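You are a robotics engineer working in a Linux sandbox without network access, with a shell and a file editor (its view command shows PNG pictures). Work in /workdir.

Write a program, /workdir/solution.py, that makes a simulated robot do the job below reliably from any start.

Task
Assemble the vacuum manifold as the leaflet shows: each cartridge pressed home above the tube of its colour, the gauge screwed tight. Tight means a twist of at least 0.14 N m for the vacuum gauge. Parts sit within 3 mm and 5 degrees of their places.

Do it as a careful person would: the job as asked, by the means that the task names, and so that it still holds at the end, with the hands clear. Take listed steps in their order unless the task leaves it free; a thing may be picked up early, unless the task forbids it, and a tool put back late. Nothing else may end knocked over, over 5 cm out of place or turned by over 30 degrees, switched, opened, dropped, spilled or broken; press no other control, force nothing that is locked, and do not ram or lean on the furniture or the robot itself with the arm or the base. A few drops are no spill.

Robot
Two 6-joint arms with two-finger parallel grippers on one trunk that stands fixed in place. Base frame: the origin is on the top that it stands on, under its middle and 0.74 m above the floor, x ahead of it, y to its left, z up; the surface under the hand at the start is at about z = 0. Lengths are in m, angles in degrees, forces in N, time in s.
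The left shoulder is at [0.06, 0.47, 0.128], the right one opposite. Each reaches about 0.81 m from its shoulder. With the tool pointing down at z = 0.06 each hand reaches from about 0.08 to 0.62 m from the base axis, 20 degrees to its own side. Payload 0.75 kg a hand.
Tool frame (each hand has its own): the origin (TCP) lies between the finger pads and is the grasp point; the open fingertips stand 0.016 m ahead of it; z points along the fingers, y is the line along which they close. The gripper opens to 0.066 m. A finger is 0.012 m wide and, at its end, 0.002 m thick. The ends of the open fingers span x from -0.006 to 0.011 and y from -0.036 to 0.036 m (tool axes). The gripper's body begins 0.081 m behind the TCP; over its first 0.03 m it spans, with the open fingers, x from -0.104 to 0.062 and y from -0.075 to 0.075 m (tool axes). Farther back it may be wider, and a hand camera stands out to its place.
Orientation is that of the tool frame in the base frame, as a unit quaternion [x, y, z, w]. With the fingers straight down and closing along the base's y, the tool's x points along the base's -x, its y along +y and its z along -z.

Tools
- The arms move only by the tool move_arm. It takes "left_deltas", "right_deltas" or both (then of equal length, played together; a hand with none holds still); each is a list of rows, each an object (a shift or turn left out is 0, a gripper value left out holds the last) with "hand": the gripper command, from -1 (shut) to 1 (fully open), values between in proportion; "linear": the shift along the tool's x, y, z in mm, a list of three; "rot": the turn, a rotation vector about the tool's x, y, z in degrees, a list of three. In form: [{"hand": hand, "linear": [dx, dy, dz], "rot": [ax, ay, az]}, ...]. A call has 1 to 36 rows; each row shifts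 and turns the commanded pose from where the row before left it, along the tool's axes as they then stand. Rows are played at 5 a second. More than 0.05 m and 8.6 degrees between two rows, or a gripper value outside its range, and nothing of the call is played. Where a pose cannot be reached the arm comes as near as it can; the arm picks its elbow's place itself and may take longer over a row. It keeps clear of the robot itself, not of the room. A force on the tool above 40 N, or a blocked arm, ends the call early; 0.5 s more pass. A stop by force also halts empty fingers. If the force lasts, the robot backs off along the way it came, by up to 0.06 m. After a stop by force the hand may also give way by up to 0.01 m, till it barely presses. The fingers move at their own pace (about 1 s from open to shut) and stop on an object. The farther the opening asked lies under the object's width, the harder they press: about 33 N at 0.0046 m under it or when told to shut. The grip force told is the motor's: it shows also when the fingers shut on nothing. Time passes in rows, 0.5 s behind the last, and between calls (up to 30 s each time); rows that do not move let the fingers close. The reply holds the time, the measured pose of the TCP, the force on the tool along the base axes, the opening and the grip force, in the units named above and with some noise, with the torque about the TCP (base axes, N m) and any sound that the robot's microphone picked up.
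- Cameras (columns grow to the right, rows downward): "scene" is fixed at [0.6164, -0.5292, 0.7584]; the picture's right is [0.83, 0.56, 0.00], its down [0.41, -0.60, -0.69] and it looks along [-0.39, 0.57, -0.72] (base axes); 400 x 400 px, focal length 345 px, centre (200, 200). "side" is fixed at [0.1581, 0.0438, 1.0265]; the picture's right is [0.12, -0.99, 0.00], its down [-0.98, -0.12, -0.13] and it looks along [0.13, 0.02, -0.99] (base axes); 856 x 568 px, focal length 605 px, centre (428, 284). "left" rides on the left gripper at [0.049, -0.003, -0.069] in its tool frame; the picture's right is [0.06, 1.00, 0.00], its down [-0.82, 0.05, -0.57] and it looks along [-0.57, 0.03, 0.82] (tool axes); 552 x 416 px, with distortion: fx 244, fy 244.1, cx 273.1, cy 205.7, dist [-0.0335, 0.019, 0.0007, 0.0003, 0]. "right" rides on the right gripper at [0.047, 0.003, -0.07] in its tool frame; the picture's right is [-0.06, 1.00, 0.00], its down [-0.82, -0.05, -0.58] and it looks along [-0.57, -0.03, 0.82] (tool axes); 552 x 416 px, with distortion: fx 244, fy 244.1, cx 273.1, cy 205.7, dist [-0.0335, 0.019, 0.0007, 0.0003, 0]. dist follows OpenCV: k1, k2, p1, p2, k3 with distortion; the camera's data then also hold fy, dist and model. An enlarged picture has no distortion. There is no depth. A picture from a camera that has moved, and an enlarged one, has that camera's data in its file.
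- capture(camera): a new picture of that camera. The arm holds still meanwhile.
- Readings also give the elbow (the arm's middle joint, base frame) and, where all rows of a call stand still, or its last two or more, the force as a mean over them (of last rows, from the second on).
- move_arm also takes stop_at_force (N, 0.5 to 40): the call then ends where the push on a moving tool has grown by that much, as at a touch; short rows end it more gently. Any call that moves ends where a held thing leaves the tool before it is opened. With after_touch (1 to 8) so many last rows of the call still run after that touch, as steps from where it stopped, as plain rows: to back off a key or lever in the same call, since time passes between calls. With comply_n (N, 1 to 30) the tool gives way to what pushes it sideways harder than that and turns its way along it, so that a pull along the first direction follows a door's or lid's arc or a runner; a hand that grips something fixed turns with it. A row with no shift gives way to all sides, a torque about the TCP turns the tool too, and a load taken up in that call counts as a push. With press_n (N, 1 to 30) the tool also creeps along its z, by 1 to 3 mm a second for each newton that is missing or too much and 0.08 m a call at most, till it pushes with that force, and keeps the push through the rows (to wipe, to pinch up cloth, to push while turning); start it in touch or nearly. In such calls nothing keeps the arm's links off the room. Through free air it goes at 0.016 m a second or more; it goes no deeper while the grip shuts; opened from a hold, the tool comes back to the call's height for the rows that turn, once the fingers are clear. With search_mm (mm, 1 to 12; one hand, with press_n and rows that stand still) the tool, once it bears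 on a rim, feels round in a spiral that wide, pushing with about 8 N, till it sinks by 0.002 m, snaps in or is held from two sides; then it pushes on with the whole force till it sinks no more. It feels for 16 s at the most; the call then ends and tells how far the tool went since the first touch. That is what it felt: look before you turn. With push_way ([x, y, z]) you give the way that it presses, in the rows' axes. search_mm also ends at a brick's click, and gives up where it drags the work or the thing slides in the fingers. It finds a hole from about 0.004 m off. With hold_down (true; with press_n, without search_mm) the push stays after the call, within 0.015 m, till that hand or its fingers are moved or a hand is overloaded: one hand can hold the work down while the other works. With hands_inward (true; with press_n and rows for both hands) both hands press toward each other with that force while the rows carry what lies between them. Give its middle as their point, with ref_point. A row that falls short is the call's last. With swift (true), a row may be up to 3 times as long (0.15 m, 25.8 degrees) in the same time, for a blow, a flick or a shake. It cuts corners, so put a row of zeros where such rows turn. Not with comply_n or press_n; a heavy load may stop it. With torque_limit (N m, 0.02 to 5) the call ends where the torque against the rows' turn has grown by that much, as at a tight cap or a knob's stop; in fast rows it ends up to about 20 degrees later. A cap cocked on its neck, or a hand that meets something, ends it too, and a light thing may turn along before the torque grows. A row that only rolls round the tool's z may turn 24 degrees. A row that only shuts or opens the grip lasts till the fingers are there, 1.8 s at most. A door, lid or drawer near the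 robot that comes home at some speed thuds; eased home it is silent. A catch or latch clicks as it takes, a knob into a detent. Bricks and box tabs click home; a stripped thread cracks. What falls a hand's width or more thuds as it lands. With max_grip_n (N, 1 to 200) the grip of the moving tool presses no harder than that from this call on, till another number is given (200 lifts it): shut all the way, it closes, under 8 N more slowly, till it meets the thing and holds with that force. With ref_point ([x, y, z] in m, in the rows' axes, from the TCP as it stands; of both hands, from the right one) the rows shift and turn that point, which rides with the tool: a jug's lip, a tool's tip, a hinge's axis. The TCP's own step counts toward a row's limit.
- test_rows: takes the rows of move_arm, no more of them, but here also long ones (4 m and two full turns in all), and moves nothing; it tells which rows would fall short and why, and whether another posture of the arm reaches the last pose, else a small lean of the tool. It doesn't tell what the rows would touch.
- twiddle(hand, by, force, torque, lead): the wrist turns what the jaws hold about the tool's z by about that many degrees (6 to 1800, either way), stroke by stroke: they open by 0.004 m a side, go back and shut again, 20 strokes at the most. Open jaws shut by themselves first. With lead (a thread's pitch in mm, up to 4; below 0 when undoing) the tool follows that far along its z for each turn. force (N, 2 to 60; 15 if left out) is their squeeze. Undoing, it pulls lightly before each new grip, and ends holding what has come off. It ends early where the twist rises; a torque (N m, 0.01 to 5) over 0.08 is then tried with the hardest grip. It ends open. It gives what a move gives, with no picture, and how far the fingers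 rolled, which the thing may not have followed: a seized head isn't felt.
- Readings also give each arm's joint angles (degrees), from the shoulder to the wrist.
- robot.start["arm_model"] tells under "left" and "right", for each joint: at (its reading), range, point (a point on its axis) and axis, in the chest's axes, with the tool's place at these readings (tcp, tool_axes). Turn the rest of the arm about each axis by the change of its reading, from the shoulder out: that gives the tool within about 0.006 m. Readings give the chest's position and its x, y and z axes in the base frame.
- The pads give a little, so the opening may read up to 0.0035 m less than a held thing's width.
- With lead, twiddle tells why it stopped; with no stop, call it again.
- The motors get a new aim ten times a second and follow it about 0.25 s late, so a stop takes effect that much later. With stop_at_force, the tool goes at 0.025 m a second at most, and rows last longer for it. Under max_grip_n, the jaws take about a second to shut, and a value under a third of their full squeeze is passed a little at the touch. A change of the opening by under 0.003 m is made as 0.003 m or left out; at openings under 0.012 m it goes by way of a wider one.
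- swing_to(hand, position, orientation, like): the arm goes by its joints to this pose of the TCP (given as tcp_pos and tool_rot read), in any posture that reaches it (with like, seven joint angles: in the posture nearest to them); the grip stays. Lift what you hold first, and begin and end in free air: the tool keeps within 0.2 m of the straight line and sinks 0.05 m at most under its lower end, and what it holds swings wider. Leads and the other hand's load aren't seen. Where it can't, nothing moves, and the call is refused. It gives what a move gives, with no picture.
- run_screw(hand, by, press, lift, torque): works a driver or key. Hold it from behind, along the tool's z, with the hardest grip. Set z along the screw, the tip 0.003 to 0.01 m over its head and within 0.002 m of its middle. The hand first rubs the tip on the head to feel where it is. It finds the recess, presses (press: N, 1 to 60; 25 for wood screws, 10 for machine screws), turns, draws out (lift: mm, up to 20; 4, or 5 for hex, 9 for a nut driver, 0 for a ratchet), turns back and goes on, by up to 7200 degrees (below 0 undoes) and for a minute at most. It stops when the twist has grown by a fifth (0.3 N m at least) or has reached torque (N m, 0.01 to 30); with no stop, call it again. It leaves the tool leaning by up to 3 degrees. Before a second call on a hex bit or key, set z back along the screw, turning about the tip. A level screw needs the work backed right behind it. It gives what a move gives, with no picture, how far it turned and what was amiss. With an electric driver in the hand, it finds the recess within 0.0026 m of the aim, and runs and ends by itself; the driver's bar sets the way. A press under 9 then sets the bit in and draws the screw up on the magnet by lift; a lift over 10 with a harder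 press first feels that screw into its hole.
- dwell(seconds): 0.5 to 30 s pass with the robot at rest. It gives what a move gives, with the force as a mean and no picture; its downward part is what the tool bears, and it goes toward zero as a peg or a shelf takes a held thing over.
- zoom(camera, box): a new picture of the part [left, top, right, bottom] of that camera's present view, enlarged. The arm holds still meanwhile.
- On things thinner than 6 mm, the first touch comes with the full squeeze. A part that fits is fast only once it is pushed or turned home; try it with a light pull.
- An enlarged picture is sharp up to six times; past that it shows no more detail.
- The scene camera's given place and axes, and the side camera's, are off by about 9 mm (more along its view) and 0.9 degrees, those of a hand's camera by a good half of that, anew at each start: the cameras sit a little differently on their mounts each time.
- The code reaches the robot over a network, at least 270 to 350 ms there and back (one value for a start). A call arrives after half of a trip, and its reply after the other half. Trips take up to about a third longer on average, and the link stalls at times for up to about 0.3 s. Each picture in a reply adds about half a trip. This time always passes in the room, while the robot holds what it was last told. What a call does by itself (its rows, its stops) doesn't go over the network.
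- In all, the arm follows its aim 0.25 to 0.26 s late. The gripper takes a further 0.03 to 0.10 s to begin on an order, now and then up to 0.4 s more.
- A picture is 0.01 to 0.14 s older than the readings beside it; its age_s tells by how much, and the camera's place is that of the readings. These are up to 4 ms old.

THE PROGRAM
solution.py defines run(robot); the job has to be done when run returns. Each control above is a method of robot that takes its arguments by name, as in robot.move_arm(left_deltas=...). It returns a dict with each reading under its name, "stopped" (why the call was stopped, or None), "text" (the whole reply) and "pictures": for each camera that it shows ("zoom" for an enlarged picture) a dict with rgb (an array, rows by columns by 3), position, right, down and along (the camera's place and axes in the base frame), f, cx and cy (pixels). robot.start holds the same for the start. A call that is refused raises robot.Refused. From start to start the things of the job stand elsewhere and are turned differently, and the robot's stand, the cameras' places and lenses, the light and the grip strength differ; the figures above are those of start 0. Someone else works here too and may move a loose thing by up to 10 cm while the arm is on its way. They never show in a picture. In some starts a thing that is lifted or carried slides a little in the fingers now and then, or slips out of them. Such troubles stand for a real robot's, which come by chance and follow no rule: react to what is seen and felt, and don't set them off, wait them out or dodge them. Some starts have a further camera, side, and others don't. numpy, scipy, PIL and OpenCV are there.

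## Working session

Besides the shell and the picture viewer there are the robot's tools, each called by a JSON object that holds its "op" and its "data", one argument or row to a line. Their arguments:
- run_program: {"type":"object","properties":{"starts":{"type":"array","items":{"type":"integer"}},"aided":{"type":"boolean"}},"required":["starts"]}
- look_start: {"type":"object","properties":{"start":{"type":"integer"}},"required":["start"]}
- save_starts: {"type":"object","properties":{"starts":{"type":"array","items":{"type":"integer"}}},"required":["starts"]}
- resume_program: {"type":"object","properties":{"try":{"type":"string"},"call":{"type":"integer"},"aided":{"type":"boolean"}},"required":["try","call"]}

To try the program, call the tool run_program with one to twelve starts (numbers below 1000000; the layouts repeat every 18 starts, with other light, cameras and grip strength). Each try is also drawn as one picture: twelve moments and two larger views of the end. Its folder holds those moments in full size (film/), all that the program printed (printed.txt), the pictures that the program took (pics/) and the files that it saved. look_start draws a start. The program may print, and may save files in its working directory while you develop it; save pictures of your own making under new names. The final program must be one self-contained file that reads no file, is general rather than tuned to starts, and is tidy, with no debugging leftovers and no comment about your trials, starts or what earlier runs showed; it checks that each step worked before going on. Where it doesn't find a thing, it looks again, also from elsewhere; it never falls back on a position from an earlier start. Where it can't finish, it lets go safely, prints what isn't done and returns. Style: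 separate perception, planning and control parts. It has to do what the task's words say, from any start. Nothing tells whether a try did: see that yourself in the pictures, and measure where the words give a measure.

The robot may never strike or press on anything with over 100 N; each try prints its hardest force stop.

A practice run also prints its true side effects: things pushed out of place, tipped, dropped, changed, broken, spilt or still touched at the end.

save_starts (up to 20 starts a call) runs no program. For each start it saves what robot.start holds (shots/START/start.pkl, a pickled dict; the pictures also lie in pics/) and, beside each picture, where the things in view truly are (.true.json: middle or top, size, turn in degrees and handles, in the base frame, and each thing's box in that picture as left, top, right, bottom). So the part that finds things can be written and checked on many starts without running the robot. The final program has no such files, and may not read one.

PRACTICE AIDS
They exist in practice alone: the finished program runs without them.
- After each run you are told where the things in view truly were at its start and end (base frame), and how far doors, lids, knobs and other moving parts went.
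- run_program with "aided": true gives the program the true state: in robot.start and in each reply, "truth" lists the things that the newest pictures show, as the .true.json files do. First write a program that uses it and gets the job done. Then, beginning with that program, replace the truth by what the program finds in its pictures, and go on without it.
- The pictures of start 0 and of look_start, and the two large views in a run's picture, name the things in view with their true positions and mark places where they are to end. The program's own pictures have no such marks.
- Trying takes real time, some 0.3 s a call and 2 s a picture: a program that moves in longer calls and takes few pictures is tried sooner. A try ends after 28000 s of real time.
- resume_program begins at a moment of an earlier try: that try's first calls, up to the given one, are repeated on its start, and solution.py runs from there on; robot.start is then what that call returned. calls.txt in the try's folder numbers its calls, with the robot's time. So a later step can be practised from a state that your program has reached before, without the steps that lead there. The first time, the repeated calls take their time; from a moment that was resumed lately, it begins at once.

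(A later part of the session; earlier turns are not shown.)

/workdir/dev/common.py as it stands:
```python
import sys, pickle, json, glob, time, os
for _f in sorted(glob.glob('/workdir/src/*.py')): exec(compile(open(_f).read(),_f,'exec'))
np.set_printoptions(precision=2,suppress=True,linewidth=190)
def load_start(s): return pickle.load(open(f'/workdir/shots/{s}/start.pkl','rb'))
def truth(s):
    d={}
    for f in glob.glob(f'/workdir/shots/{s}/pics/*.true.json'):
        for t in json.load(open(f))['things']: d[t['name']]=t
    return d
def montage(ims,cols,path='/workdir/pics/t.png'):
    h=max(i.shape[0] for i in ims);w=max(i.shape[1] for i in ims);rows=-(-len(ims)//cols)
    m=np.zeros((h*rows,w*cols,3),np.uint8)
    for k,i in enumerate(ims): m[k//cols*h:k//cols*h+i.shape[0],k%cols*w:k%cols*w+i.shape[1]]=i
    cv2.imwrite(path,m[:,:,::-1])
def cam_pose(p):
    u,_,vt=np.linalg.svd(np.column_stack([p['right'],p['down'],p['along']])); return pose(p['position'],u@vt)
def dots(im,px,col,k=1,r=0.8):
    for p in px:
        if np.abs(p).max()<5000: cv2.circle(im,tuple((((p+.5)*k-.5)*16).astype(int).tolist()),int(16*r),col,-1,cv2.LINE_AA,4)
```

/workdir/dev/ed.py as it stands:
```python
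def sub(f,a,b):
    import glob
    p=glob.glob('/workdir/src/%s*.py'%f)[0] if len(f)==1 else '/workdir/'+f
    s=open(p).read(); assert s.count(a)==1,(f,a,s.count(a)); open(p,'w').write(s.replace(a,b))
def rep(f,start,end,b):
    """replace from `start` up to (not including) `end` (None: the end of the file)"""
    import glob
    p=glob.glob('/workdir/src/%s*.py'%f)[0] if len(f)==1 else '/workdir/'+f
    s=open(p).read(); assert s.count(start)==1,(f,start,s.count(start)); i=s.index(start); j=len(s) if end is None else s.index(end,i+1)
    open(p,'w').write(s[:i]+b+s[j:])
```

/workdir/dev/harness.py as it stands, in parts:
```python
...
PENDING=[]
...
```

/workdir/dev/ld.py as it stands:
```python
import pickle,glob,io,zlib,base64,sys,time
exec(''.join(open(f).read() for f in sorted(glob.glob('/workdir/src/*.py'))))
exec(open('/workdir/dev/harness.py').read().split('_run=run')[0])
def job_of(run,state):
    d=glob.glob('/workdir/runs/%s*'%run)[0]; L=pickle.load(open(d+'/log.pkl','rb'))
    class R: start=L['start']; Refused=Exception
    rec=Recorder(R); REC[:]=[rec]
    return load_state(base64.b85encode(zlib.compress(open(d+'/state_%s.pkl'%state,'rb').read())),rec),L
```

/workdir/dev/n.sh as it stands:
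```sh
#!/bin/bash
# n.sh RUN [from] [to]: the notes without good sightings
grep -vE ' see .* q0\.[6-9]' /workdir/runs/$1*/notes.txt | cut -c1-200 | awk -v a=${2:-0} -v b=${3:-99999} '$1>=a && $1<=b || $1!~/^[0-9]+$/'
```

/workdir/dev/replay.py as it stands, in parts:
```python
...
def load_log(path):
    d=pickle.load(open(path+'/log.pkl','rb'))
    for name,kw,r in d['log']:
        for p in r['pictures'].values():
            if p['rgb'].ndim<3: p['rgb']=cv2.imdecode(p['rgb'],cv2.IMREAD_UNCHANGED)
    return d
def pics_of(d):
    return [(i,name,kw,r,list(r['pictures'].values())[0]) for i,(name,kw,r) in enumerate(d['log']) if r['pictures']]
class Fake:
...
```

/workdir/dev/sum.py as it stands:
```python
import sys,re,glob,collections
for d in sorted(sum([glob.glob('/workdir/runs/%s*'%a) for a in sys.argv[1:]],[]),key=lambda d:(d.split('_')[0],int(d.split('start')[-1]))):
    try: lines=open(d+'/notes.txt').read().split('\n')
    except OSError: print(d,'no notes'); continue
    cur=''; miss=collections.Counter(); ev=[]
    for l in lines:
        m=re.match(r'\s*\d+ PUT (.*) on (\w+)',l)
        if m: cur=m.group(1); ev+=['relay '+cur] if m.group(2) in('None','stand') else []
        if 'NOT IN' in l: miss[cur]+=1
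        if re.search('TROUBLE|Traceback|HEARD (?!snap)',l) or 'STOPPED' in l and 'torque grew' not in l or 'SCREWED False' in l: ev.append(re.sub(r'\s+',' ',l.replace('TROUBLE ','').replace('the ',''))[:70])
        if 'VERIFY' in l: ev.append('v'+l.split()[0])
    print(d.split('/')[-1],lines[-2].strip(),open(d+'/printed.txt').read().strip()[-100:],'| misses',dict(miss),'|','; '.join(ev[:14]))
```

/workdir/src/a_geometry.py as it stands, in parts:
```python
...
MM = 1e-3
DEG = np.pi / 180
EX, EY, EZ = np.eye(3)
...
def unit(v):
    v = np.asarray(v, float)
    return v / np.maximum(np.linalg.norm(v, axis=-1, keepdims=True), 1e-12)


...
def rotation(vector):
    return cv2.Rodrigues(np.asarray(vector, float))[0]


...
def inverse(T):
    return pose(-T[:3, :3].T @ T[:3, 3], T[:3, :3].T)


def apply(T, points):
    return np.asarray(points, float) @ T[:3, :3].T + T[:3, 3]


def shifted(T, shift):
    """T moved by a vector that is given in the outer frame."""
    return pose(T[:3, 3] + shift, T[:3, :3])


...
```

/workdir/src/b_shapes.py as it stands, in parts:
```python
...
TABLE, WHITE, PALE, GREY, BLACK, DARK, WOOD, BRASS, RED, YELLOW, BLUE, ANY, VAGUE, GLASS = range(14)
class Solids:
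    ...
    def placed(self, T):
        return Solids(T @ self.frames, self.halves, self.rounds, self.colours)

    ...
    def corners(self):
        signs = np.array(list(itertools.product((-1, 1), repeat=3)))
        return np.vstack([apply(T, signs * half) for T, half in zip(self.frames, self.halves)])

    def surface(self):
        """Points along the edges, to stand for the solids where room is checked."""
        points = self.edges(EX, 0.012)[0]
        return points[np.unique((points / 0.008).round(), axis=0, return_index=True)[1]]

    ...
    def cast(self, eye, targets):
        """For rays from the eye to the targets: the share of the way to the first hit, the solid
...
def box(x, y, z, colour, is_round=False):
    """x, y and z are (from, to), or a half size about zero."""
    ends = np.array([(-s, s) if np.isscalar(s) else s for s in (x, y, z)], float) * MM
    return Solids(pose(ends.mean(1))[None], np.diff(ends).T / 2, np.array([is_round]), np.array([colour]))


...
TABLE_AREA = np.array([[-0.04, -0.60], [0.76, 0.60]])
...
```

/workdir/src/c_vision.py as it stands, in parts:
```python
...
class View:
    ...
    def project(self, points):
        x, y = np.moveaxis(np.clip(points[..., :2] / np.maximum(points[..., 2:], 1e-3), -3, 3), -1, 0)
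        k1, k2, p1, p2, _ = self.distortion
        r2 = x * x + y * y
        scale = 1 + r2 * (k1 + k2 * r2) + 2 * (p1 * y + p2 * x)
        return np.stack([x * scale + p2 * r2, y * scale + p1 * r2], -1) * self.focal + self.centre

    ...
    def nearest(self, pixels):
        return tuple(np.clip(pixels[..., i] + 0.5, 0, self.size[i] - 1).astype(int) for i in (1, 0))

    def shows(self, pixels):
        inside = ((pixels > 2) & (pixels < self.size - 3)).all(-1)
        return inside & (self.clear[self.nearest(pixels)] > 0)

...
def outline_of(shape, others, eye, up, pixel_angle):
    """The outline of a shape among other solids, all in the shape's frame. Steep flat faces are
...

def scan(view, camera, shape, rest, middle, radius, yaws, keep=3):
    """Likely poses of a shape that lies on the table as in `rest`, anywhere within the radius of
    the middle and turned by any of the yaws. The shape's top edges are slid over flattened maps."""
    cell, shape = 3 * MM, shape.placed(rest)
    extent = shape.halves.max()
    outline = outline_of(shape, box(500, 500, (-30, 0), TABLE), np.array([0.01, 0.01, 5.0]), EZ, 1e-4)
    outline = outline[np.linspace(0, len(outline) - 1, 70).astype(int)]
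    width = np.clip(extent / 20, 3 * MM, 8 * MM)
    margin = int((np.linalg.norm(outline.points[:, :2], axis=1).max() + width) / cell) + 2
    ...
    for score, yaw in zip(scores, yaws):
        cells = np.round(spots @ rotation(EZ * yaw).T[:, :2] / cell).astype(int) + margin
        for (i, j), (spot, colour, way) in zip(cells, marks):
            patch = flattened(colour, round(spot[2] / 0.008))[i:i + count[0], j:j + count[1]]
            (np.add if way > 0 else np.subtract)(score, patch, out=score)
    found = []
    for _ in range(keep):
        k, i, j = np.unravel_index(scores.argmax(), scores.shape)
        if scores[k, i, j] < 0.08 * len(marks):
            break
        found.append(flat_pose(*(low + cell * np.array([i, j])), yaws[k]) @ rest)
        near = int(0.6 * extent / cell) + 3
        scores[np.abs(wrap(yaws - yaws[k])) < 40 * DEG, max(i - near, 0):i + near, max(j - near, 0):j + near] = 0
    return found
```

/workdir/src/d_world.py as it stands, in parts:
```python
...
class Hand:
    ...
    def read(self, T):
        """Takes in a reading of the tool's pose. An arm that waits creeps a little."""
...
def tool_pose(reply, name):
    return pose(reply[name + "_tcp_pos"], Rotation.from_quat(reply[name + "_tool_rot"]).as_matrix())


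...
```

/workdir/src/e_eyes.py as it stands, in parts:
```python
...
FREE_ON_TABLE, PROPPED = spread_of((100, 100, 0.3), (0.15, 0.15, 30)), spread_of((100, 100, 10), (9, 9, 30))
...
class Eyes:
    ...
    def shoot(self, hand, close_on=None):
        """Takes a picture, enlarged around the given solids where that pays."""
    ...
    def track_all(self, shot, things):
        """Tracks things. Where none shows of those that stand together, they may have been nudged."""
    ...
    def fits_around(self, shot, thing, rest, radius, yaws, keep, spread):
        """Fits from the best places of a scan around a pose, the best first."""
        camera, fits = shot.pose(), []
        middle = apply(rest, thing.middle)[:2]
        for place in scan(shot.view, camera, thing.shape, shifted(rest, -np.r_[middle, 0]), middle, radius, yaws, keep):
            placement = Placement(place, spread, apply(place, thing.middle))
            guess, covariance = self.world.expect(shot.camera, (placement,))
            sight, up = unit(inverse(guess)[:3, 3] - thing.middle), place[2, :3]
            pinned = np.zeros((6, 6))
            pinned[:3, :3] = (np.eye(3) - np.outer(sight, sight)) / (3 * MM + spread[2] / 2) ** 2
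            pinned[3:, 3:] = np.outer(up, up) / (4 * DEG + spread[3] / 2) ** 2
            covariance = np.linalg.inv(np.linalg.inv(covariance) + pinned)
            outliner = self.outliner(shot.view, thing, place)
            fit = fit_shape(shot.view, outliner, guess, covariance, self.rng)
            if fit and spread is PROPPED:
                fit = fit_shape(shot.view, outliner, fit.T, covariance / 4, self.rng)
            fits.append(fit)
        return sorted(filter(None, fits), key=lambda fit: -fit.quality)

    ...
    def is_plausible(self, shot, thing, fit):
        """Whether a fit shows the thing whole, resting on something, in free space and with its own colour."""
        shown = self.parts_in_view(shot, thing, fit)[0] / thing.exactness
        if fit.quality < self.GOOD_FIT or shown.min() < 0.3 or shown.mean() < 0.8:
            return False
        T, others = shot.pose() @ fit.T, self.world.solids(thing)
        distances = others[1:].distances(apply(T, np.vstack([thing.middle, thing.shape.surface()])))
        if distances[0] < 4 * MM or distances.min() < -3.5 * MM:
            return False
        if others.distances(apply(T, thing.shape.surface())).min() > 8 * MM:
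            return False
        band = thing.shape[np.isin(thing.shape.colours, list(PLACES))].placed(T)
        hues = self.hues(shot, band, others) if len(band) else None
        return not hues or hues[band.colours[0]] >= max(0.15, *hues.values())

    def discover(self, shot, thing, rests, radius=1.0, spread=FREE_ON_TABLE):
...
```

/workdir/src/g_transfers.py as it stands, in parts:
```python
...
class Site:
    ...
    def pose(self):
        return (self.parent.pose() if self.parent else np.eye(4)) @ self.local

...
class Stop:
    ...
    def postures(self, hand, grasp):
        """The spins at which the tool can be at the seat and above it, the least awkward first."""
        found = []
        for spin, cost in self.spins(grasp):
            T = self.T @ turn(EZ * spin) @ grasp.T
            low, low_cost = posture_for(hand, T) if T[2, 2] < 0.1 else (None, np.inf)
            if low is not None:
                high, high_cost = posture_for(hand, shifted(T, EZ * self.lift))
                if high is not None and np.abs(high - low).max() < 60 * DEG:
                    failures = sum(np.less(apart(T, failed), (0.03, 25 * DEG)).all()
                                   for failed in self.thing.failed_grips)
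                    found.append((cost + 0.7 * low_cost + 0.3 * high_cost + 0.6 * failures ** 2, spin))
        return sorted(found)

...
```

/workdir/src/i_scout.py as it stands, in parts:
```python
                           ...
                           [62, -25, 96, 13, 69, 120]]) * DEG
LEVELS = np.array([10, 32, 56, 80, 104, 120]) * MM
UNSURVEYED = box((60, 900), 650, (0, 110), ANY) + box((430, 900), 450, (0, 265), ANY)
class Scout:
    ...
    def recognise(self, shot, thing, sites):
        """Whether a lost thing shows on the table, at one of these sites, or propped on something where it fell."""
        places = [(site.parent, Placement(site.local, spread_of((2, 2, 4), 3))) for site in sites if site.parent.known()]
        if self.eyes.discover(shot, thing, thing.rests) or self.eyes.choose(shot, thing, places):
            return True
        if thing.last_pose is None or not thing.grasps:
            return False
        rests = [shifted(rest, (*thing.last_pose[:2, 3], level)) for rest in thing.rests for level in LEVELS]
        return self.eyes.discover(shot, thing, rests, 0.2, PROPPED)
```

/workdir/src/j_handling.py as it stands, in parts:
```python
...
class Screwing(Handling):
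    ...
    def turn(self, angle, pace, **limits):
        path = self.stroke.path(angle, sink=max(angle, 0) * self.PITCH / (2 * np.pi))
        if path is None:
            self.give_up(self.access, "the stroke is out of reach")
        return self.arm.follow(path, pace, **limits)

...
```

{"op": "run_program", "data": {
  "starts": [19,20,25,26,27,28,29,30],
  "aided": true
}}

```text
start 19: the program ran to its end; ended at 2384 s after 970 calls; force stops 0; side effects: none; picture: runs/031_start19/film.png
truly, at the start (base frame, m): manifold tank middle [0.254, -0.043, 0.053], turned 87.0 degrees; collection rack middle [0.531, 0.261, 0.042], turned -138.0 degrees; manifold lid middle [0.038, 0.158, 0.016], turned 134.0 degrees; red collection tube middle [0.243, -0.321, 0.042], turned -78.0 degrees; yellow collection tube middle [0.253, -0.37, 0.042], turned -78.0 degrees; blue collection tube middle [0.232, -0.272, 0.042], turned -78.0 degrees; vacuum gauge middle [0.294, -0.418, 0.04], turned -78.0 degrees; red cartridge middle [0.385, -0.132, 0.008], turned -24.0 degrees; yellow cartridge middle [0.403, 0.008, 0.009], turned -153.0 degrees; blue cartridge middle [0.113, -0.002, 0.009], turned 133.0 degrees; cartridge stand middle [0.278, -0.344, 0.016], turned -78.0 degrees
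truly, at the end (base frame, m): manifold tank middle [0.254, -0.043, 0.053], turned 87.0 degrees; collection rack middle [0.254, -0.054, 0.056], turned 87.0 degrees; manifold lid middle [0.252, -0.053, 0.116], turned 87.0 degrees; red collection tube middle [0.251, -0.121, 0.057], turned -123.0 degrees; yellow collection tube middle [0.253, -0.088, 0.057], turned -102.0 degrees; blue collection tube middle [0.255, -0.054, 0.057], turned 34.0 degrees; vacuum gauge middle [0.283, -0.421, 0.045], turned -77.0 degrees; red cartridge middle [0.385, -0.132, 0.008], turned -24.0 degrees; yellow cartridge middle [0.403, 0.008, 0.009], turned -153.0 degrees; blue cartridge middle [0.113, -0.002, 0.009], turned 133.0 degrees; cartridge stand middle [0.277, -0.345, 0.016], turned -78.0 degrees
{'rack': 0.24, 'blue tube': 0.05, 'red cartridge': 0.24, 'gauge': 0.11} ['put yellow tube']
Stopped because the gauge cannot be found. Not done: gauge, red cartridge, yellow cartridge, blue cartridge.

start 20: the program ran to its end; ended at 1069 s after 490 calls; force stops 0; side effects: none; picture: runs/031_start20/film.png
truly, at the start (base frame, m): manifold tank middle [0.267, 0.031, 0.053], turned -109.0 degrees; collection rack middle [0.337, 0.336, 0.042], turned -63.0 degrees; manifold lid middle [0.059, 0.256, 0.016], turned 31.0 degrees; red collection tube middle [0.206, -0.255, 0.042], turned -76.0 degrees; yellow collection tube middle [0.219, -0.303, 0.042], turned -76.0 degrees; blue collection tube middle [0.194, -0.206, 0.042], turned -76.0 degrees; vacuum gauge middle [0.261, -0.349, 0.04], turned -76.0 degrees; red cartridge middle [0.127, 0.0, 0.009], turned 169.0 degrees; yellow cartridge middle [0.067, -0.275, 0.009], turned 71.0 degrees; blue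 cartridge middle [0.388, -0.1, 0.009], turned 98.0 degrees; cartridge stand middle [0.243, -0.276, 0.016], turned -76.0 degrees
truly, at the end (base frame, m): manifold tank middle [0.267, 0.032, 0.053], turned -109.0 degrees; collection rack middle [0.269, 0.042, 0.056], turned -109.0 degrees; manifold lid middle [0.271, 0.041, 0.116], turned -109.0 degrees; red collection tube middle [0.292, 0.106, 0.057], turned -63.0 degrees; yellow collection tube middle [0.281, 0.073, 0.057], turned -38.0 degrees; blue collection tube middle [0.268, 0.042, 0.057], turned 137.0 degrees; vacuum gauge middle [0.248, -0.025, 0.14], turned -102.0 degrees; red cartridge middle [0.127, 0.0, 0.009], turned 169.0 degrees; yellow cartridge middle [0.067, -0.275, 0.009], turned 71.0 degrees; blue cartridge middle [0.388, -0.1, 0.009], turned 98.0 degrees; cartridge stand middle [0.242, -0.278, 0.016], turned -76.0 degrees; top plate middle [0.225, 0.815, 0.014], turned -84.0 degrees; green chloride ball middle [0.215, 0.912, 0.034], turned -90.0 degrees
{'rack': 0.17, 'blue tube': 0.38, 'blue cartridge': 0.03, 'lid': 0.37} ['put red cartridge']
Stopped because no hand can bring the red cartridge to its place. Not done: red cartridge, yellow cartridge, blue cartridge.

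start 25: the program ran to its end; ended at 1042 s after 484 calls; force stops 0; side effects: none; picture: runs/031_start25/film.png
truly, at the start (base frame, m): manifold tank middle [0.281, 0.079, 0.053], turned 1.0 degrees; collection rack middle [0.381, 0.356, 0.042], turned -76.0 degrees; manifold lid middle [0.102, 0.291, 0.016], turned -145.0 degrees; red collection tube middle [0.187, -0.213, 0.042], turned -88.0 degrees; yellow collection tube middle [0.188, -0.263, 0.042], turned -88.0 degrees; blue collection tube middle [0.185, -0.163, 0.042], turned -88.0 degrees; vacuum gauge middle [0.22, -0.317, 0.04], turned -88.0 degrees; red cartridge middle [0.347, -0.121, 0.009], turned 149.0 degrees; yellow cartridge middle [0.125, -0.028, 0.009], turned 68.0 degrees; blue cartridge middle [0.419, -0.184, 0.009], turned -86.0 degrees; cartridge stand middle [0.217, -0.242, 0.016], turned -88.0 degrees; leaflet middle [0.607, 0.03, 0.133], turned -84.0 degrees
truly, at the end (base frame, m): manifold tank middle [0.281, 0.079, 0.053], turned 1.0 degrees; collection rack middle [0.268, 0.08, 0.056], turned 1.0 degrees; manifold lid middle [0.102, 0.291, 0.016], turned -145.0 degrees; red collection tube middle [0.197, -0.188, 0.07], turned -99.0 degrees; yellow collection tube middle [0.188, -0.263, 0.042], turned -88.0 degrees; blue collection tube middle [0.185, -0.163, 0.042], turned -88.0 degrees; vacuum gauge middle [0.22, -0.317, 0.04], turned -88.0 degrees; red cartridge middle [0.347, -0.121, 0.009], turned 149.0 degrees; yellow cartridge middle [0.125, -0.028, 0.009], turned 68.0 degrees; blue cartridge middle [0.419, -0.184, 0.009], turned -86.0 degrees; cartridge stand middle [0.217, -0.242, 0.016], turned -88.0 degrees; glassware stand middle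 [0.165, -0.83, 0.017], turned -90.0 degrees
{'rack': 0.48, 'red tube': 0.17, 'red cartridge': 0.16, 'lid': 0.4} ['put rack']
Stopped because no hand can bring the red tube to its place. Not done: red tube, yellow tube, blue tube, lid, gauge, red cartridge, yellow cartridge, blue cartridge.

start 26: the program ran to its end; ended at 1859 s after 855 calls; force stops 0; side effects: none; picture: runs/031_start26/film.png
truly, at the start (base frame, m): manifold tank middle [0.328, 0.063, 0.053], turned 94.0 degrees; collection rack middle [0.448, 0.372, 0.042], turned -101.0 degrees; manifold lid middle [0.076, 0.207, 0.016], turned -120.0 degrees; red collection tube middle [0.223, -0.18, 0.042], turned -94.0 degrees; yellow collection tube middle [0.22, -0.23, 0.042], turned -94.0 degrees; blue collection tube middle [0.226, -0.13, 0.042], turned -94.0 degrees; vacuum gauge middle [0.246, -0.287, 0.04], turned -94.0 degrees; red cartridge middle [0.444, 0.075, 0.009], turned 96.0 degrees; yellow cartridge middle [0.449, -0.258, 0.009], turned -170.0 degrees; blue cartridge middle [0.384, -0.156, 0.009], turned -50.0 degrees; leaflet middle [0.602, 0.009, 0.133], turned -90.0 degrees; cartridge stand middle [0.251, -0.212, 0.016], turned -94.0 degrees
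truly, at the end (base frame, m): manifold tank middle [0.328, 0.063, 0.053], turned 94.0 degrees; collection rack middle [0.328, 0.053, 0.056], turned 94.0 degrees; manifold lid middle [0.076, 0.207, 0.016], turned -120.0 degrees; red collection tube middle [0.332, -0.015, 0.057], turned -147.0 degrees; yellow collection tube middle [0.249, -0.184, 0.07], turned -101.0 degrees; blue collection tube middle [0.226, -0.13, 0.042], turned -94.0 degrees; vacuum gauge middle [0.246, -0.287, 0.04], turned -94.0 degrees; red cartridge middle [0.444, 0.075, 0.009], turned 96.0 degrees; yellow cartridge middle [0.449, -0.258, 0.009], turned -170.0 degrees; blue cartridge middle [0.384, -0.156, 0.009], turned -50.0 degrees; glassware stand middle [0.165, -0.83, 0.017], turned -90.0 degrees; cartridge stand middle [0.251, -0.212, 0.016], turned -94.0 degrees
{'rack': 0.06, 'yellow tube': 0.28, 'red cartridge': 0.07, 'lid': 0.02} ['put lid']
Stopped because the yellow tube cannot be found. Not done: yellow tube, blue tube, lid, gauge, red cartridge, yellow cartridge, blue cartridge.

start 27: the program ran to its end; ended at 2903 s after 1212 calls; force stops 0; side effects: none; picture: runs/031_start27/film.png
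truly, at the start (base frame, m): manifold tank middle [0.299, 0.038, 0.053], turned 0.0 degrees; collection rack middle [0.443, 0.198, 0.042], turned -92.0 degrees; manifold lid middle [0.173, 0.249, 0.016], turned -78.0 degrees; red collection tube middle [0.23, -0.237, 0.042], turned -101.0 degrees; yellow collection tube middle [0.221, -0.286, 0.042], turned -101.0 degrees; blue collection tube middle [0.24, -0.188, 0.042], turned -101.0 degrees; vacuum gauge middle [0.239, -0.346, 0.04], turned -101.0 degrees; red cartridge middle [0.227, -0.087, 0.009], turned -94.0 degrees; yellow cartridge middle [0.356, -0.073, 0.009], turned 129.0 degrees; blue cartridge middle [0.383, -0.165, 0.009], turned 5.0 degrees; cartridge stand middle [0.254, -0.273, 0.016], turned -101.0 degrees; leaflet middle [0.605, -0.01, 0.133], turned -90.0 degrees
truly, at the end (base frame, m): manifold tank middle [0.299, 0.038, 0.053], turned 0.0 degrees; collection rack middle [0.288, 0.04, 0.056], turned 0.0 degrees; manifold lid middle [0.288, 0.039, 0.116], turned 0.0 degrees; red collection tube middle [0.22, 0.039, 0.057], turned -62.0 degrees; yellow collection tube middle [0.254, 0.04, 0.057], turned -60.0 degrees; blue collection tube middle [0.288, 0.039, 0.057], turned -84.0 degrees; vacuum gauge middle [0.295, -0.278, 0.051], turned -89.0 degrees; red cartridge middle [0.227, -0.087, 0.009], turned -94.0 degrees; yellow cartridge middle [0.356, -0.073, 0.009], turned 129.0 degrees; blue cartridge middle [0.383, -0.165, 0.009], turned 5.0 degrees; cartridge stand middle [0.253, -0.274, 0.016], turned -101.0 degrees; top plate middle [0.275, 0.865, 0.014], turned -84.0 degrees
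{'rack': 0.18, 'blue tube': 0.16, 'red cartridge': 0.34, 'gauge': 0.41} ['put yellow tube']
Stopped because the gauge cannot be found. Not done: gauge, red cartridge, yellow cartridge, blue cartridge.

start 28: the program ran to its end; ended at 1782 s after 863 calls; force stops 0; side effects: none; picture: runs/031_start28/film.png
truly, at the start (base frame, m): manifold tank middle [0.252, -0.09, 0.053], turned 21.0 degrees; collection rack middle [0.299, 0.115, 0.042], turned 35.0 degrees; manifold lid middle [0.115, 0.126, 0.016], turned 80.0 degrees; red collection tube middle [0.215, -0.275, 0.042], turned -90.0 degrees; yellow collection tube middle [0.215, -0.325, 0.042], turned -90.0 degrees; blue collection tube middle [0.215, -0.225, 0.042], turned -90.0 degrees; vacuum gauge middle [0.245, -0.38, 0.04], turned -90.0 degrees; red cartridge middle [0.082, -0.228, 0.009], turned -165.0 degrees; yellow cartridge middle [0.381, -0.379, 0.009], turned -69.0 degrees; blue cartridge middle [0.363, -0.261, 0.009], turned 49.0 degrees; cartridge stand middle [0.245, -0.305, 0.016], turned -90.0 degrees
truly, at the end (base frame, m): manifold tank middle [0.252, -0.09, 0.053], turned 21.0 degrees; collection rack middle [0.242, -0.092, 0.056], turned 21.0 degrees; manifold lid middle [0.242, -0.094, 0.116], turned 21.0 degrees; red collection tube middle [0.179, -0.116, 0.057], turned -74.0 degrees; yellow collection tube middle [0.211, -0.103, 0.057], turned -22.0 degrees; blue collection tube middle [0.243, -0.091, 0.057], turned -39.0 degrees; vacuum gauge middle [0.307, -0.069, 0.14], turned -128.0 degrees; red cartridge middle [0.178, -0.118, 0.157], turned -172.0 degrees; yellow cartridge middle [0.211, -0.107, 0.157], turned -15.0 degrees; blue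 cartridge middle [0.242, -0.094, 0.157], turned -45.0 degrees; cartridge stand middle [0.245, -0.305, 0.016], turned -90.0 degrees
{'rack': 0.18, 'red tube': 0.48, 'red cartridge': 0.04, 'gauge': 0.11} ['take blue tube']
The manifold is assembled.

start 29: the program ran to its end; ended at 1067 s after 522 calls; force stops 0; side effects: none; picture: runs/031_start29/film.png
truly, at the start (base frame, m): manifold tank middle [0.293, -0.083, 0.053], turned -23.0 degrees; collection rack middle [0.404, 0.167, 0.042], turned -79.0 degrees; manifold lid middle [0.228, 0.077, 0.016], turned -12.0 degrees; red collection tube middle [0.305, -0.269, 0.042], turned -93.0 degrees; yellow collection tube middle [0.303, -0.319, 0.042], turned -93.0 degrees; blue collection tube middle [0.308, -0.219, 0.042], turned -93.0 degrees; vacuum gauge middle [0.331, -0.375, 0.04], turned -93.0 degrees; red cartridge middle [0.26, -0.51, 0.009], turned -75.0 degrees; yellow cartridge middle [0.113, -0.156, 0.009], turned 111.0 degrees; blue cartridge middle [0.217, -0.331, 0.009], turned -39.0 degrees; cartridge stand middle [0.334, -0.3, 0.016], turned -93.0 degrees; leaflet middle [0.582, -0.143, 0.133], turned -86.0 degrees; top plate middle [0.275, 0.815, 0.014], turned -84.0 degrees
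truly, at the end (base frame, m): manifold tank middle [0.293, -0.083, 0.053], turned -23.0 degrees; collection rack middle [0.284, -0.077, 0.056], turned -23.0 degrees; manifold lid middle [0.283, -0.078, 0.116], turned -23.0 degrees; red collection tube middle [0.222, -0.051, 0.057], turned -77.0 degrees; yellow collection tube middle [0.254, -0.064, 0.057], turned -52.0 degrees; blue collection tube middle [0.285, -0.078, 0.057], turned -72.0 degrees; vacuum gauge middle [0.348, -0.105, 0.14], turned -59.0 degrees; red cartridge middle [0.221, -0.051, 0.157], turned -174.0 degrees; yellow cartridge middle [0.252, -0.064, 0.157], turned 97.0 degrees; blue cartridge middle [0.283, -0.078, 0.157], turned -33.0 degrees; cartridge stand middle [0.333, -0.301, 0.016], turned -93.0 degrees
{'rack': 0.1, 'red tube': 0.06, 'yellow cartridge': 0.38, 'lid': 0.13} ['put rack']
The manifold is assembled.

start 30: the program ran to its end; ended at 1197 s after 608 calls; force stops 0; side effects: none; picture: runs/031_start30/film.png
truly, at the start (base frame, m): manifold tank middle [0.326, -0.07, 0.053], turned -78.0 degrees; collection rack middle [0.466, 0.041, 0.042], turned 102.0 degrees; manifold lid middle [0.241, 0.243, 0.016], turned 158.0 degrees; red collection tube middle [0.393, -0.332, 0.042], turned -77.0 degrees; yellow collection tube middle [0.404, -0.381, 0.042], turned -77.0 degrees; blue collection tube middle [0.381, -0.283, 0.042], turned -77.0 degrees; vacuum gauge middle [0.446, -0.427, 0.04], turned -77.0 degrees; red cartridge middle [0.49, -0.116, 0.008], turned -115.0 degrees; yellow cartridge middle [0.176, -0.09, 0.009], turned 145.0 degrees; blue cartridge middle [0.209, -0.202, 0.009], turned -122.0 degrees; cartridge stand middle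 [0.429, -0.354, 0.016], turned -77.0 degrees; top plate middle [0.325, 0.765, 0.014], turned -84.0 degrees; purple sodium ball middle [0.375, 0.862, 0.034], turned -90.0 degrees; green chloride ball middle [0.315, 0.862, 0.034], turned -90.0 degrees
truly, at the end (base frame, m): manifold tank middle [0.337, -0.064, 0.053], turned -85.0 degrees; collection rack middle [0.335, -0.055, 0.056], turned -85.0 degrees; manifold lid middle [0.335, -0.053, 0.116], turned -85.0 degrees; red collection tube middle [0.329, 0.013, 0.057], turned -99.0 degrees; yellow collection tube middle [0.331, -0.021, 0.057], turned -85.0 degrees; vacuum gauge middle [0.341, -0.122, 0.14], turned -25.0 degrees; red cartridge middle [0.329, 0.015, 0.157], turned -174.0 degrees; yellow cartridge middle [0.332, -0.018, 0.157], turned -6.0 degrees; blue cartridge middle [0.335, -0.053, 0.157], turned 172.0 degrees; cartridge stand middle [0.428, -0.355, 0.016], turned -77.0 degrees; top plate middle [0.325, 0.765, 0.014], turned -84.0 degrees; green chloride ball middle [0.315, 0.862, 0.034], turned -90.0 degrees; purple sodium ball middle [0.375, 0.862, 0.034], turned -90.0 degrees
{'rack': 0.1, 'red tube': 0.06, 'yellow cartridge': 0.38, 'lid': 0.13} ['put rack']
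The manifold is assembled.
```

```bash
cd /workdir && grep -c "held thing left" runs/031*/notes.txt | tr '\n' ' '; for r in 19 25 26 27; do echo "== $r"; n=$(grep "PROVOKED" runs/031_start$r/notes.txt | tail -1 | awk '{print $1}'); dev/n.sh 031_start$r $n $((n+45)) | grep -v "MISS\| see \|discover.*False" | cut -c1-140 | head -12; done; python3 dev/sum.py 031_start28 031_start30 | cut -c1-600
```

```text
runs/031_start19/notes.txt:0 runs/031_start20/notes.txt:0 runs/031_start25/notes.txt:0 runs/031_start26/notes.txt:0 runs/031_start27/notes.txt:0 runs/031_start28/notes.txt:0 runs/031_start29/notes.txt:0 runs/031_start30/notes.txt:0 == 19
249 PROVOKED DROP gauge
250 TROUBLE the gauge slipped out of the fingers
250 FIND gauge t=486
251   slide 28: off [2.1 0.5 0.8] 0.1° F [ 2.4  1.  -4.3]
254   choose gauge False  [0.283, -0.421, 0.045] z[0.016, 0.073] yaw-77.0 tilt39
257   choose gauge False  [0.283, -0.421, 0.045] z[0.016, 0.073] yaw-77.0 tilt39
260   choose gauge False  [0.283, -0.421, 0.045] z[0.016, 0.073] yaw-77.0 tilt39
265   choose gauge False  [0.283, -0.421, 0.045] z[0.016, 0.073] yaw-77.0 tilt39
268   choose gauge False  [0.283, -0.421, 0.045] z[0.016, 0.073] yaw-77.0 tilt39
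271   discover gauge True [ 306.6 -473.6    3.8] [  75.6    0.7 -162.2]
271 VERIFY gauge t=540
287   choose gauge False  [0.283, -0.421, 0.045] z[0.016, 0.073] yaw-77.0 tilt39
== 25
124 PROVOKED DROP red tube
125 TROUBLE the red tube slipped out of the fingers
125 FIND red tube t=250
128   choose red tube False  [0.197, -0.188, 0.07] z[0.032, 0.107] yaw-99.0 tilt0
131   choose red tube False  [0.197, -0.188, 0.07] z[0.032, 0.107] yaw-99.0 tilt0
136   choose red tube 0  [0.197, -0.188, 0.07] z[0.032, 0.107] yaw-99.0 tilt0
136 VERIFY red tube t=270
152   choose red tube False  [0.197, -0.188, 0.07] z[0.032, 0.107] yaw-99.0 tilt0
152   discover red tube True [311.3 -72.2  39.1] [ 30.6  92.6 -27.5]
152 VERIFY red tube t=302
== 26
141 PROVOKED DROP yellow tube
142 TROUBLE the yellow tube slipped out of the fingers
142 FIND yellow tube t=273
145   choose yellow tube False  [0.249, -0.184, 0.07] z[0.032, 0.107] yaw-101.0 tilt0
148   choose yellow tube False  [0.249, -0.184, 0.07] z[0.032, 0.107] yaw-101.0 tilt0
151   choose yellow tube False  [0.249, -0.184, 0.07] z[0.032, 0.107] yaw-101.0 tilt0
156   choose yellow tube False  [0.249, -0.184, 0.07] z[0.032, 0.107] yaw-101.0 tilt0
159   choose yellow tube False  [0.249, -0.184, 0.07] z[0.032, 0.107] yaw-101.0 tilt0
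162   choose yellow tube False  [0.249, -0.184, 0.07] z[0.032, 0.107] yaw-101.0 tilt0
165   choose yellow tube False  [0.249, -0.184, 0.07] z[0.032, 0.107] yaw-101.0 tilt0
168   choose yellow tube False  [0.249, -0.184, 0.07] z[0.032, 0.107] yaw-101.0 tilt0
171   choose yellow tube False  [0.249, -0.184, 0.07] z[0.032, 0.107] yaw-101.0 tilt0
== 27
302 PROVOKED DROP gauge
303 TROUBLE the gauge slipped out of the fingers
303 FIND gauge t=535
306   choose gauge False  [0.295, -0.278, 0.051] z[0.032, 0.07] yaw-89.0 tilt0
309   choose gauge False  [0.295, -0.278, 0.051] z[0.032, 0.07] yaw-89.0 tilt0
312   choose gauge False  [0.295, -0.278, 0.051] z[0.032, 0.07] yaw-89.0 tilt0
317   choose gauge False  [0.295, -0.278, 0.051] z[0.032, 0.07] yaw-89.0 tilt0
320   choose gauge False  [0.295, -0.278, 0.051] z[0.032, 0.07] yaw-89.0 tilt0
323   choose gauge False  [0.295, -0.278, 0.051] z[0.032, 0.07] yaw-89.0 tilt0
326   choose gauge False  [0.295, -0.278, 0.051] z[0.032, 0.07] yaw-89.0 tilt0
329   choose gauge False  [0.295, -0.278, 0.051] z[0.032, 0.07] yaw-89.0 tilt0
332   choose gauge False  [0.295, -0.278, 0.051] z[0.032, 0.07] yaw-89.0 tilt0
031_start28 863 END t=1782 red tube': 0.48, 'red cartridge': 0.04, 'gauge': 0.11} ['take blue tube']
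The manifold is assembled. | misses {} |  49 rack slipped out of fingers; v52; 104 red tube slipped out of fingers; v115; v137; v159; v175; v205; v208; 214 no hand can bring red tube to its place; v214; 223 no hand can bring red tube to its place; v244; v266
031_start30 608 END t=1196 .1, 'red tube': 0.06, 'yellow cartridge': 0.38, 'lid': 0.13} ['put rack']
The manifold is assembled. | misses {'yellow cartridge': 3} | relay rack;  49 rack slipped out of fingers; v57; relay rack; v84; v101; v115; relay rack; 161 tank is not where it was; v166; 215 red tube slipped out of fingers; v218; 326 lid slipped out of fingers; v330
```

```bash
cd /workdir && export OMP_NUM_THREADS=1 OPENBLAS_NUM_THREADS=1 && cat > /tmp/e.py <<'E'
exec(open('/workdir/dev/ed.py').read())
rep('c','def scan(','    found = []\n    for _ in range(keep)','''def scan(view, camera, shape, rest, middle, radius, yaws, keep, seen_from):
    """Likely poses of a shape that lies as in `rest`, anywhere within the radius of the middle and turned by
    any of the yaws. The shape's edges, as seen from the given direction, are slid over flattened maps."""
    cell, storey, shape = 3 * MM, 8 * MM, shape.placed(rest)
    extent = shape.halves.max()
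    width = np.clip(extent / 20, 3 * MM, 8 * MM)
    margin = int((np.linalg.norm(shape.corners()[:, :2], axis=1).max() + width + 2 * storey) / cell)
    low, high = np.maximum(middle - radius, TABLE_AREA[0]), np.minimum(middle + radius, TABLE_AREA[1])
    count = np.maximum((high - low) / cell, 1).astype(int)
    grid = low + cell * (np.stack(np.mgrid[:count[0] + 2 * margin, :count[1] + 2 * margin], -1) - margin)

    @functools.cache
    def pixels_at(level):
        points = np.dstack([grid, np.full(grid.shape[:2], level * storey)])
        pixels = view.project(apply(inverse(camera), points))
        return view.nearest(pixels), view.shows(pixels)

    @functools.cache
    def flattened(colour, level):
        where, shown = pixels_at(level)
        return np.where(shown, view.likeness[colour][where], np.float32(0.5))

    @functools.cache
    def marks_from(*direction):
        """Spots on the maps, each with its level and a colour that should or should not show there."""
        eye = 5 * np.array(direction) + (0.01, 0.01, 0)
        outline = outline_of(shape, box(500, 500, (-30, 0), TABLE), eye, EZ, 1e-4)
        outline = outline[np.linspace(0, len(outline) - 1, 70).astype(int)]
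        marks = [(point + side * way * width * across, colour, way)
                 for point, across, *colours in zip(outline.points, outline.across, outline.behind, outline.ahead)
                 for side, colour in zip((-1, 1), colours) if colour not in (ANY, TABLE) for way in (1, -1)]
        spots, colours, ways = map(np.array, zip(*marks))
        levels = np.round(spots[:, 2] / storey).astype(int)
        return spots + np.outer(levels * storey - spots[:, 2], eye / max(eye[2], 2)), levels, colours, ways

    scores = np.zeros((len(yaws), *count), np.float32)
    for score, yaw in zip(scores, yaws):
        spots, *marks = marks_from(*(seen_from @ rotation(EZ * yaw)).round(2))
        cells = np.round(spots @ rotation(EZ * yaw).T[:, :2] / cell).astype(int) + margin
        for (i, j), level, colour, way in zip(cells, *marks):
            patch = flattened(colour, level)[i:i + count[0], j:j + count[1]]
            (np.add if way > 0 else np.subtract)(score, patch, out=score)
        score /= len(spots)
''')
sub('c','if scores[k, i, j] < 0.08 * len(marks):','if scores[k, i, j] < 0.08:')
sub('e','''        for place in scan(shot.view, camera, thing.shape, shifted(rest, -np.r_[middle, 0]), middle, radius, yaws, keep):
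''','''        seen_from = unit(camera[:3, 3] - apply(rest, thing.middle)) if spread is PROPPED else EZ
        centred = shifted(rest, -np.r_[middle, 0])
        for place in scan(shot.view, camera, thing.shape, centred, middle, radius, yaws, keep, seen_from):
''')
sub('e','''        hues = self.hues(shot, band, others) if len(band) else None
        return not hues or hues[band.colours[0]] >= max(0.15, *hues.values())
''','''        if not len(band):
            return True
        hues, alike = self.hues(shot, band, others), others[others.colours == band.colours[0]]
        if len(alike) and np.isfinite(alike.cast(shot.pose()[:3, 3], band.frames[:, :3, 3])[0][0]):
            return False
        return hues[band.colours[0]] >= max(0.15, *hues.values())
''')
sub('e','in free space and with its own colour."""','in free space, and with a colour\n        of its own that does not come from another thing."""')
sub('i','''        rests = [shifted(rest, (*thing.last_pose[:2, 3], level)) for rest in thing.rests for level in LEVELS]
''','''        tilted = [turn(EY * tilt) for tilt in TILTS] if thing.is_round else thing.rests
        rests = [shifted(T, (*thing.last_pose[:2, 3], level - thing.shape.placed(T).surface()[:, 2].min()))
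                 for T in tilted for level in LEVELS]
''')
sub('i','LEVELS = np.array([10, 32, 56, 80, 104, 120]) * MM','LEVELS, TILTS = np.array([6, 20, 32, 56, 80, 110]) * MM, np.array([0, 25, 45, 68, 90, 180]) * DEG')
E
python3 /tmp/e.py; cat > dev/f1.py <<'E'
exec(open('/workdir/dev/ld.py').read())
exec('def load_log'+open('/workdir/dev/replay.py').read().split('def load_log')[1].split('def true_poses')[0])
overlay=lambda:PENDING.clear()
cases=[('031_start19','lid','gauge',250),('031_start25','rack','red tube',125),('031_start26','red_tube','yellow tube',142),('031_start27','lid','gauge',303),('031_start28','rack','red tube',104),('029_start4','lid','gauge',262)]
for run,state,name,n0 in [cases[int(a)] for a in sys.argv[1:]]:
    job,L=job_of(run,state); L=load_log('/workdir/runs/'+run); th=next(t for t in job.world.things if t.name==name); eyes=job.scout.eyes; QUIET[0]=True
    last=[e for e in L['notes'] if e[0]=='shot' and e[1]<n0][-1][4][name]; hp=[c for _,_,c in L['log'][:n0] if 'right_tcp_pos' in c][-1]['right_tcp_pos']
    if run.startswith('031'): last=shifted(last,np.r_[hp[:2]-last[:2,3],0])
    f=Fake(L); eyes.robot=f; out=[]
    for i,nm,kw,r,p in [x for x in pics_of(L) if x[0]>=n0 and x[1]=='capture'][:5]:
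        prev=[c for _,_,c in L['log'][:i] if 'right_tcp_pos' in c][-1]
        for h in job.world.hands: h.read(tool_pose(prev,h.name)); h.gap=prev[h.name+'_finger_gap']; h.wobbles=()
        th.parent=th.placement=None; th.last_pose=last
        f.next=r; t=time.time(); shot=eyes.shoot(job.world.hands[kw['camera']=='right']); eyes.track_all(shot,[o for o in job.world.things if o.parent is None])
        tr=[x for _,_,c in L['log'][n0:] for x in c.get('truth') or [] if all(w in x['name'] for w in name.split())][0]
        ok=job.scout.recognise(shot,th,[s[th] for s in (job.stand_sites,job.sites) if th in s])
        out.append('%d %s %.0fs'%(i+1,'%s tilt %.0f q%.2f'%((apply(th.pose(),th.middle)-tr['centre'])/MM,np.arccos(th.pose()[2,2])/DEG,job.world.sightings[-1].quality) if ok else '-',time.time()-t))
    print(run,name,'tilt',tr['tilt'],'|',' | '.join(out),flush=True)
E
(python3 dev/f1.py 0 1 2 > /tmp/c.txt 2>&1 &); python3 dev/f1.py 3 4 5; sleep 15; cat /tmp/c.txt
```

```text
Traceback (most recent call last):
  File "/workdir/dev/f1.py", line 14, in <module>
    f.next=r; t=time.time(); shot=eyes.shoot(job.world.hands[kw['camera']=='right']); eyes.track_all(shot,[o for o in job.world.things if o.parent is None])
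                                  ~~~~~~~~~~^^^^^^^^^^^^^^^^^^^^^^^^^^^^^^^^^^^^^^^^
  File "<string>", line 28, in f
  File "<string>", line 70, in <lambda>
AttributeError: 'Fake' object has no attribute 'log'Traceback (most recent call last):
  File "/workdir/dev/f1.py", line 14, in <module>
    f.next=r; t=time.time(); shot=eyes.shoot(job.world.hands[kw['camera']=='right']); eyes.track_all(shot,[o for o in job.world.things if o.parent is None])
                                  ~~~~~~~~~~^^^^^^^^^^^^^^^^^^^^^^^^^^^^^^^^^^^^^^^^
  File "<string>", line 28, in f
  File "<string>", line 70, in <lambda>
AttributeError: 'Fake' object has no attribute 'log'
```

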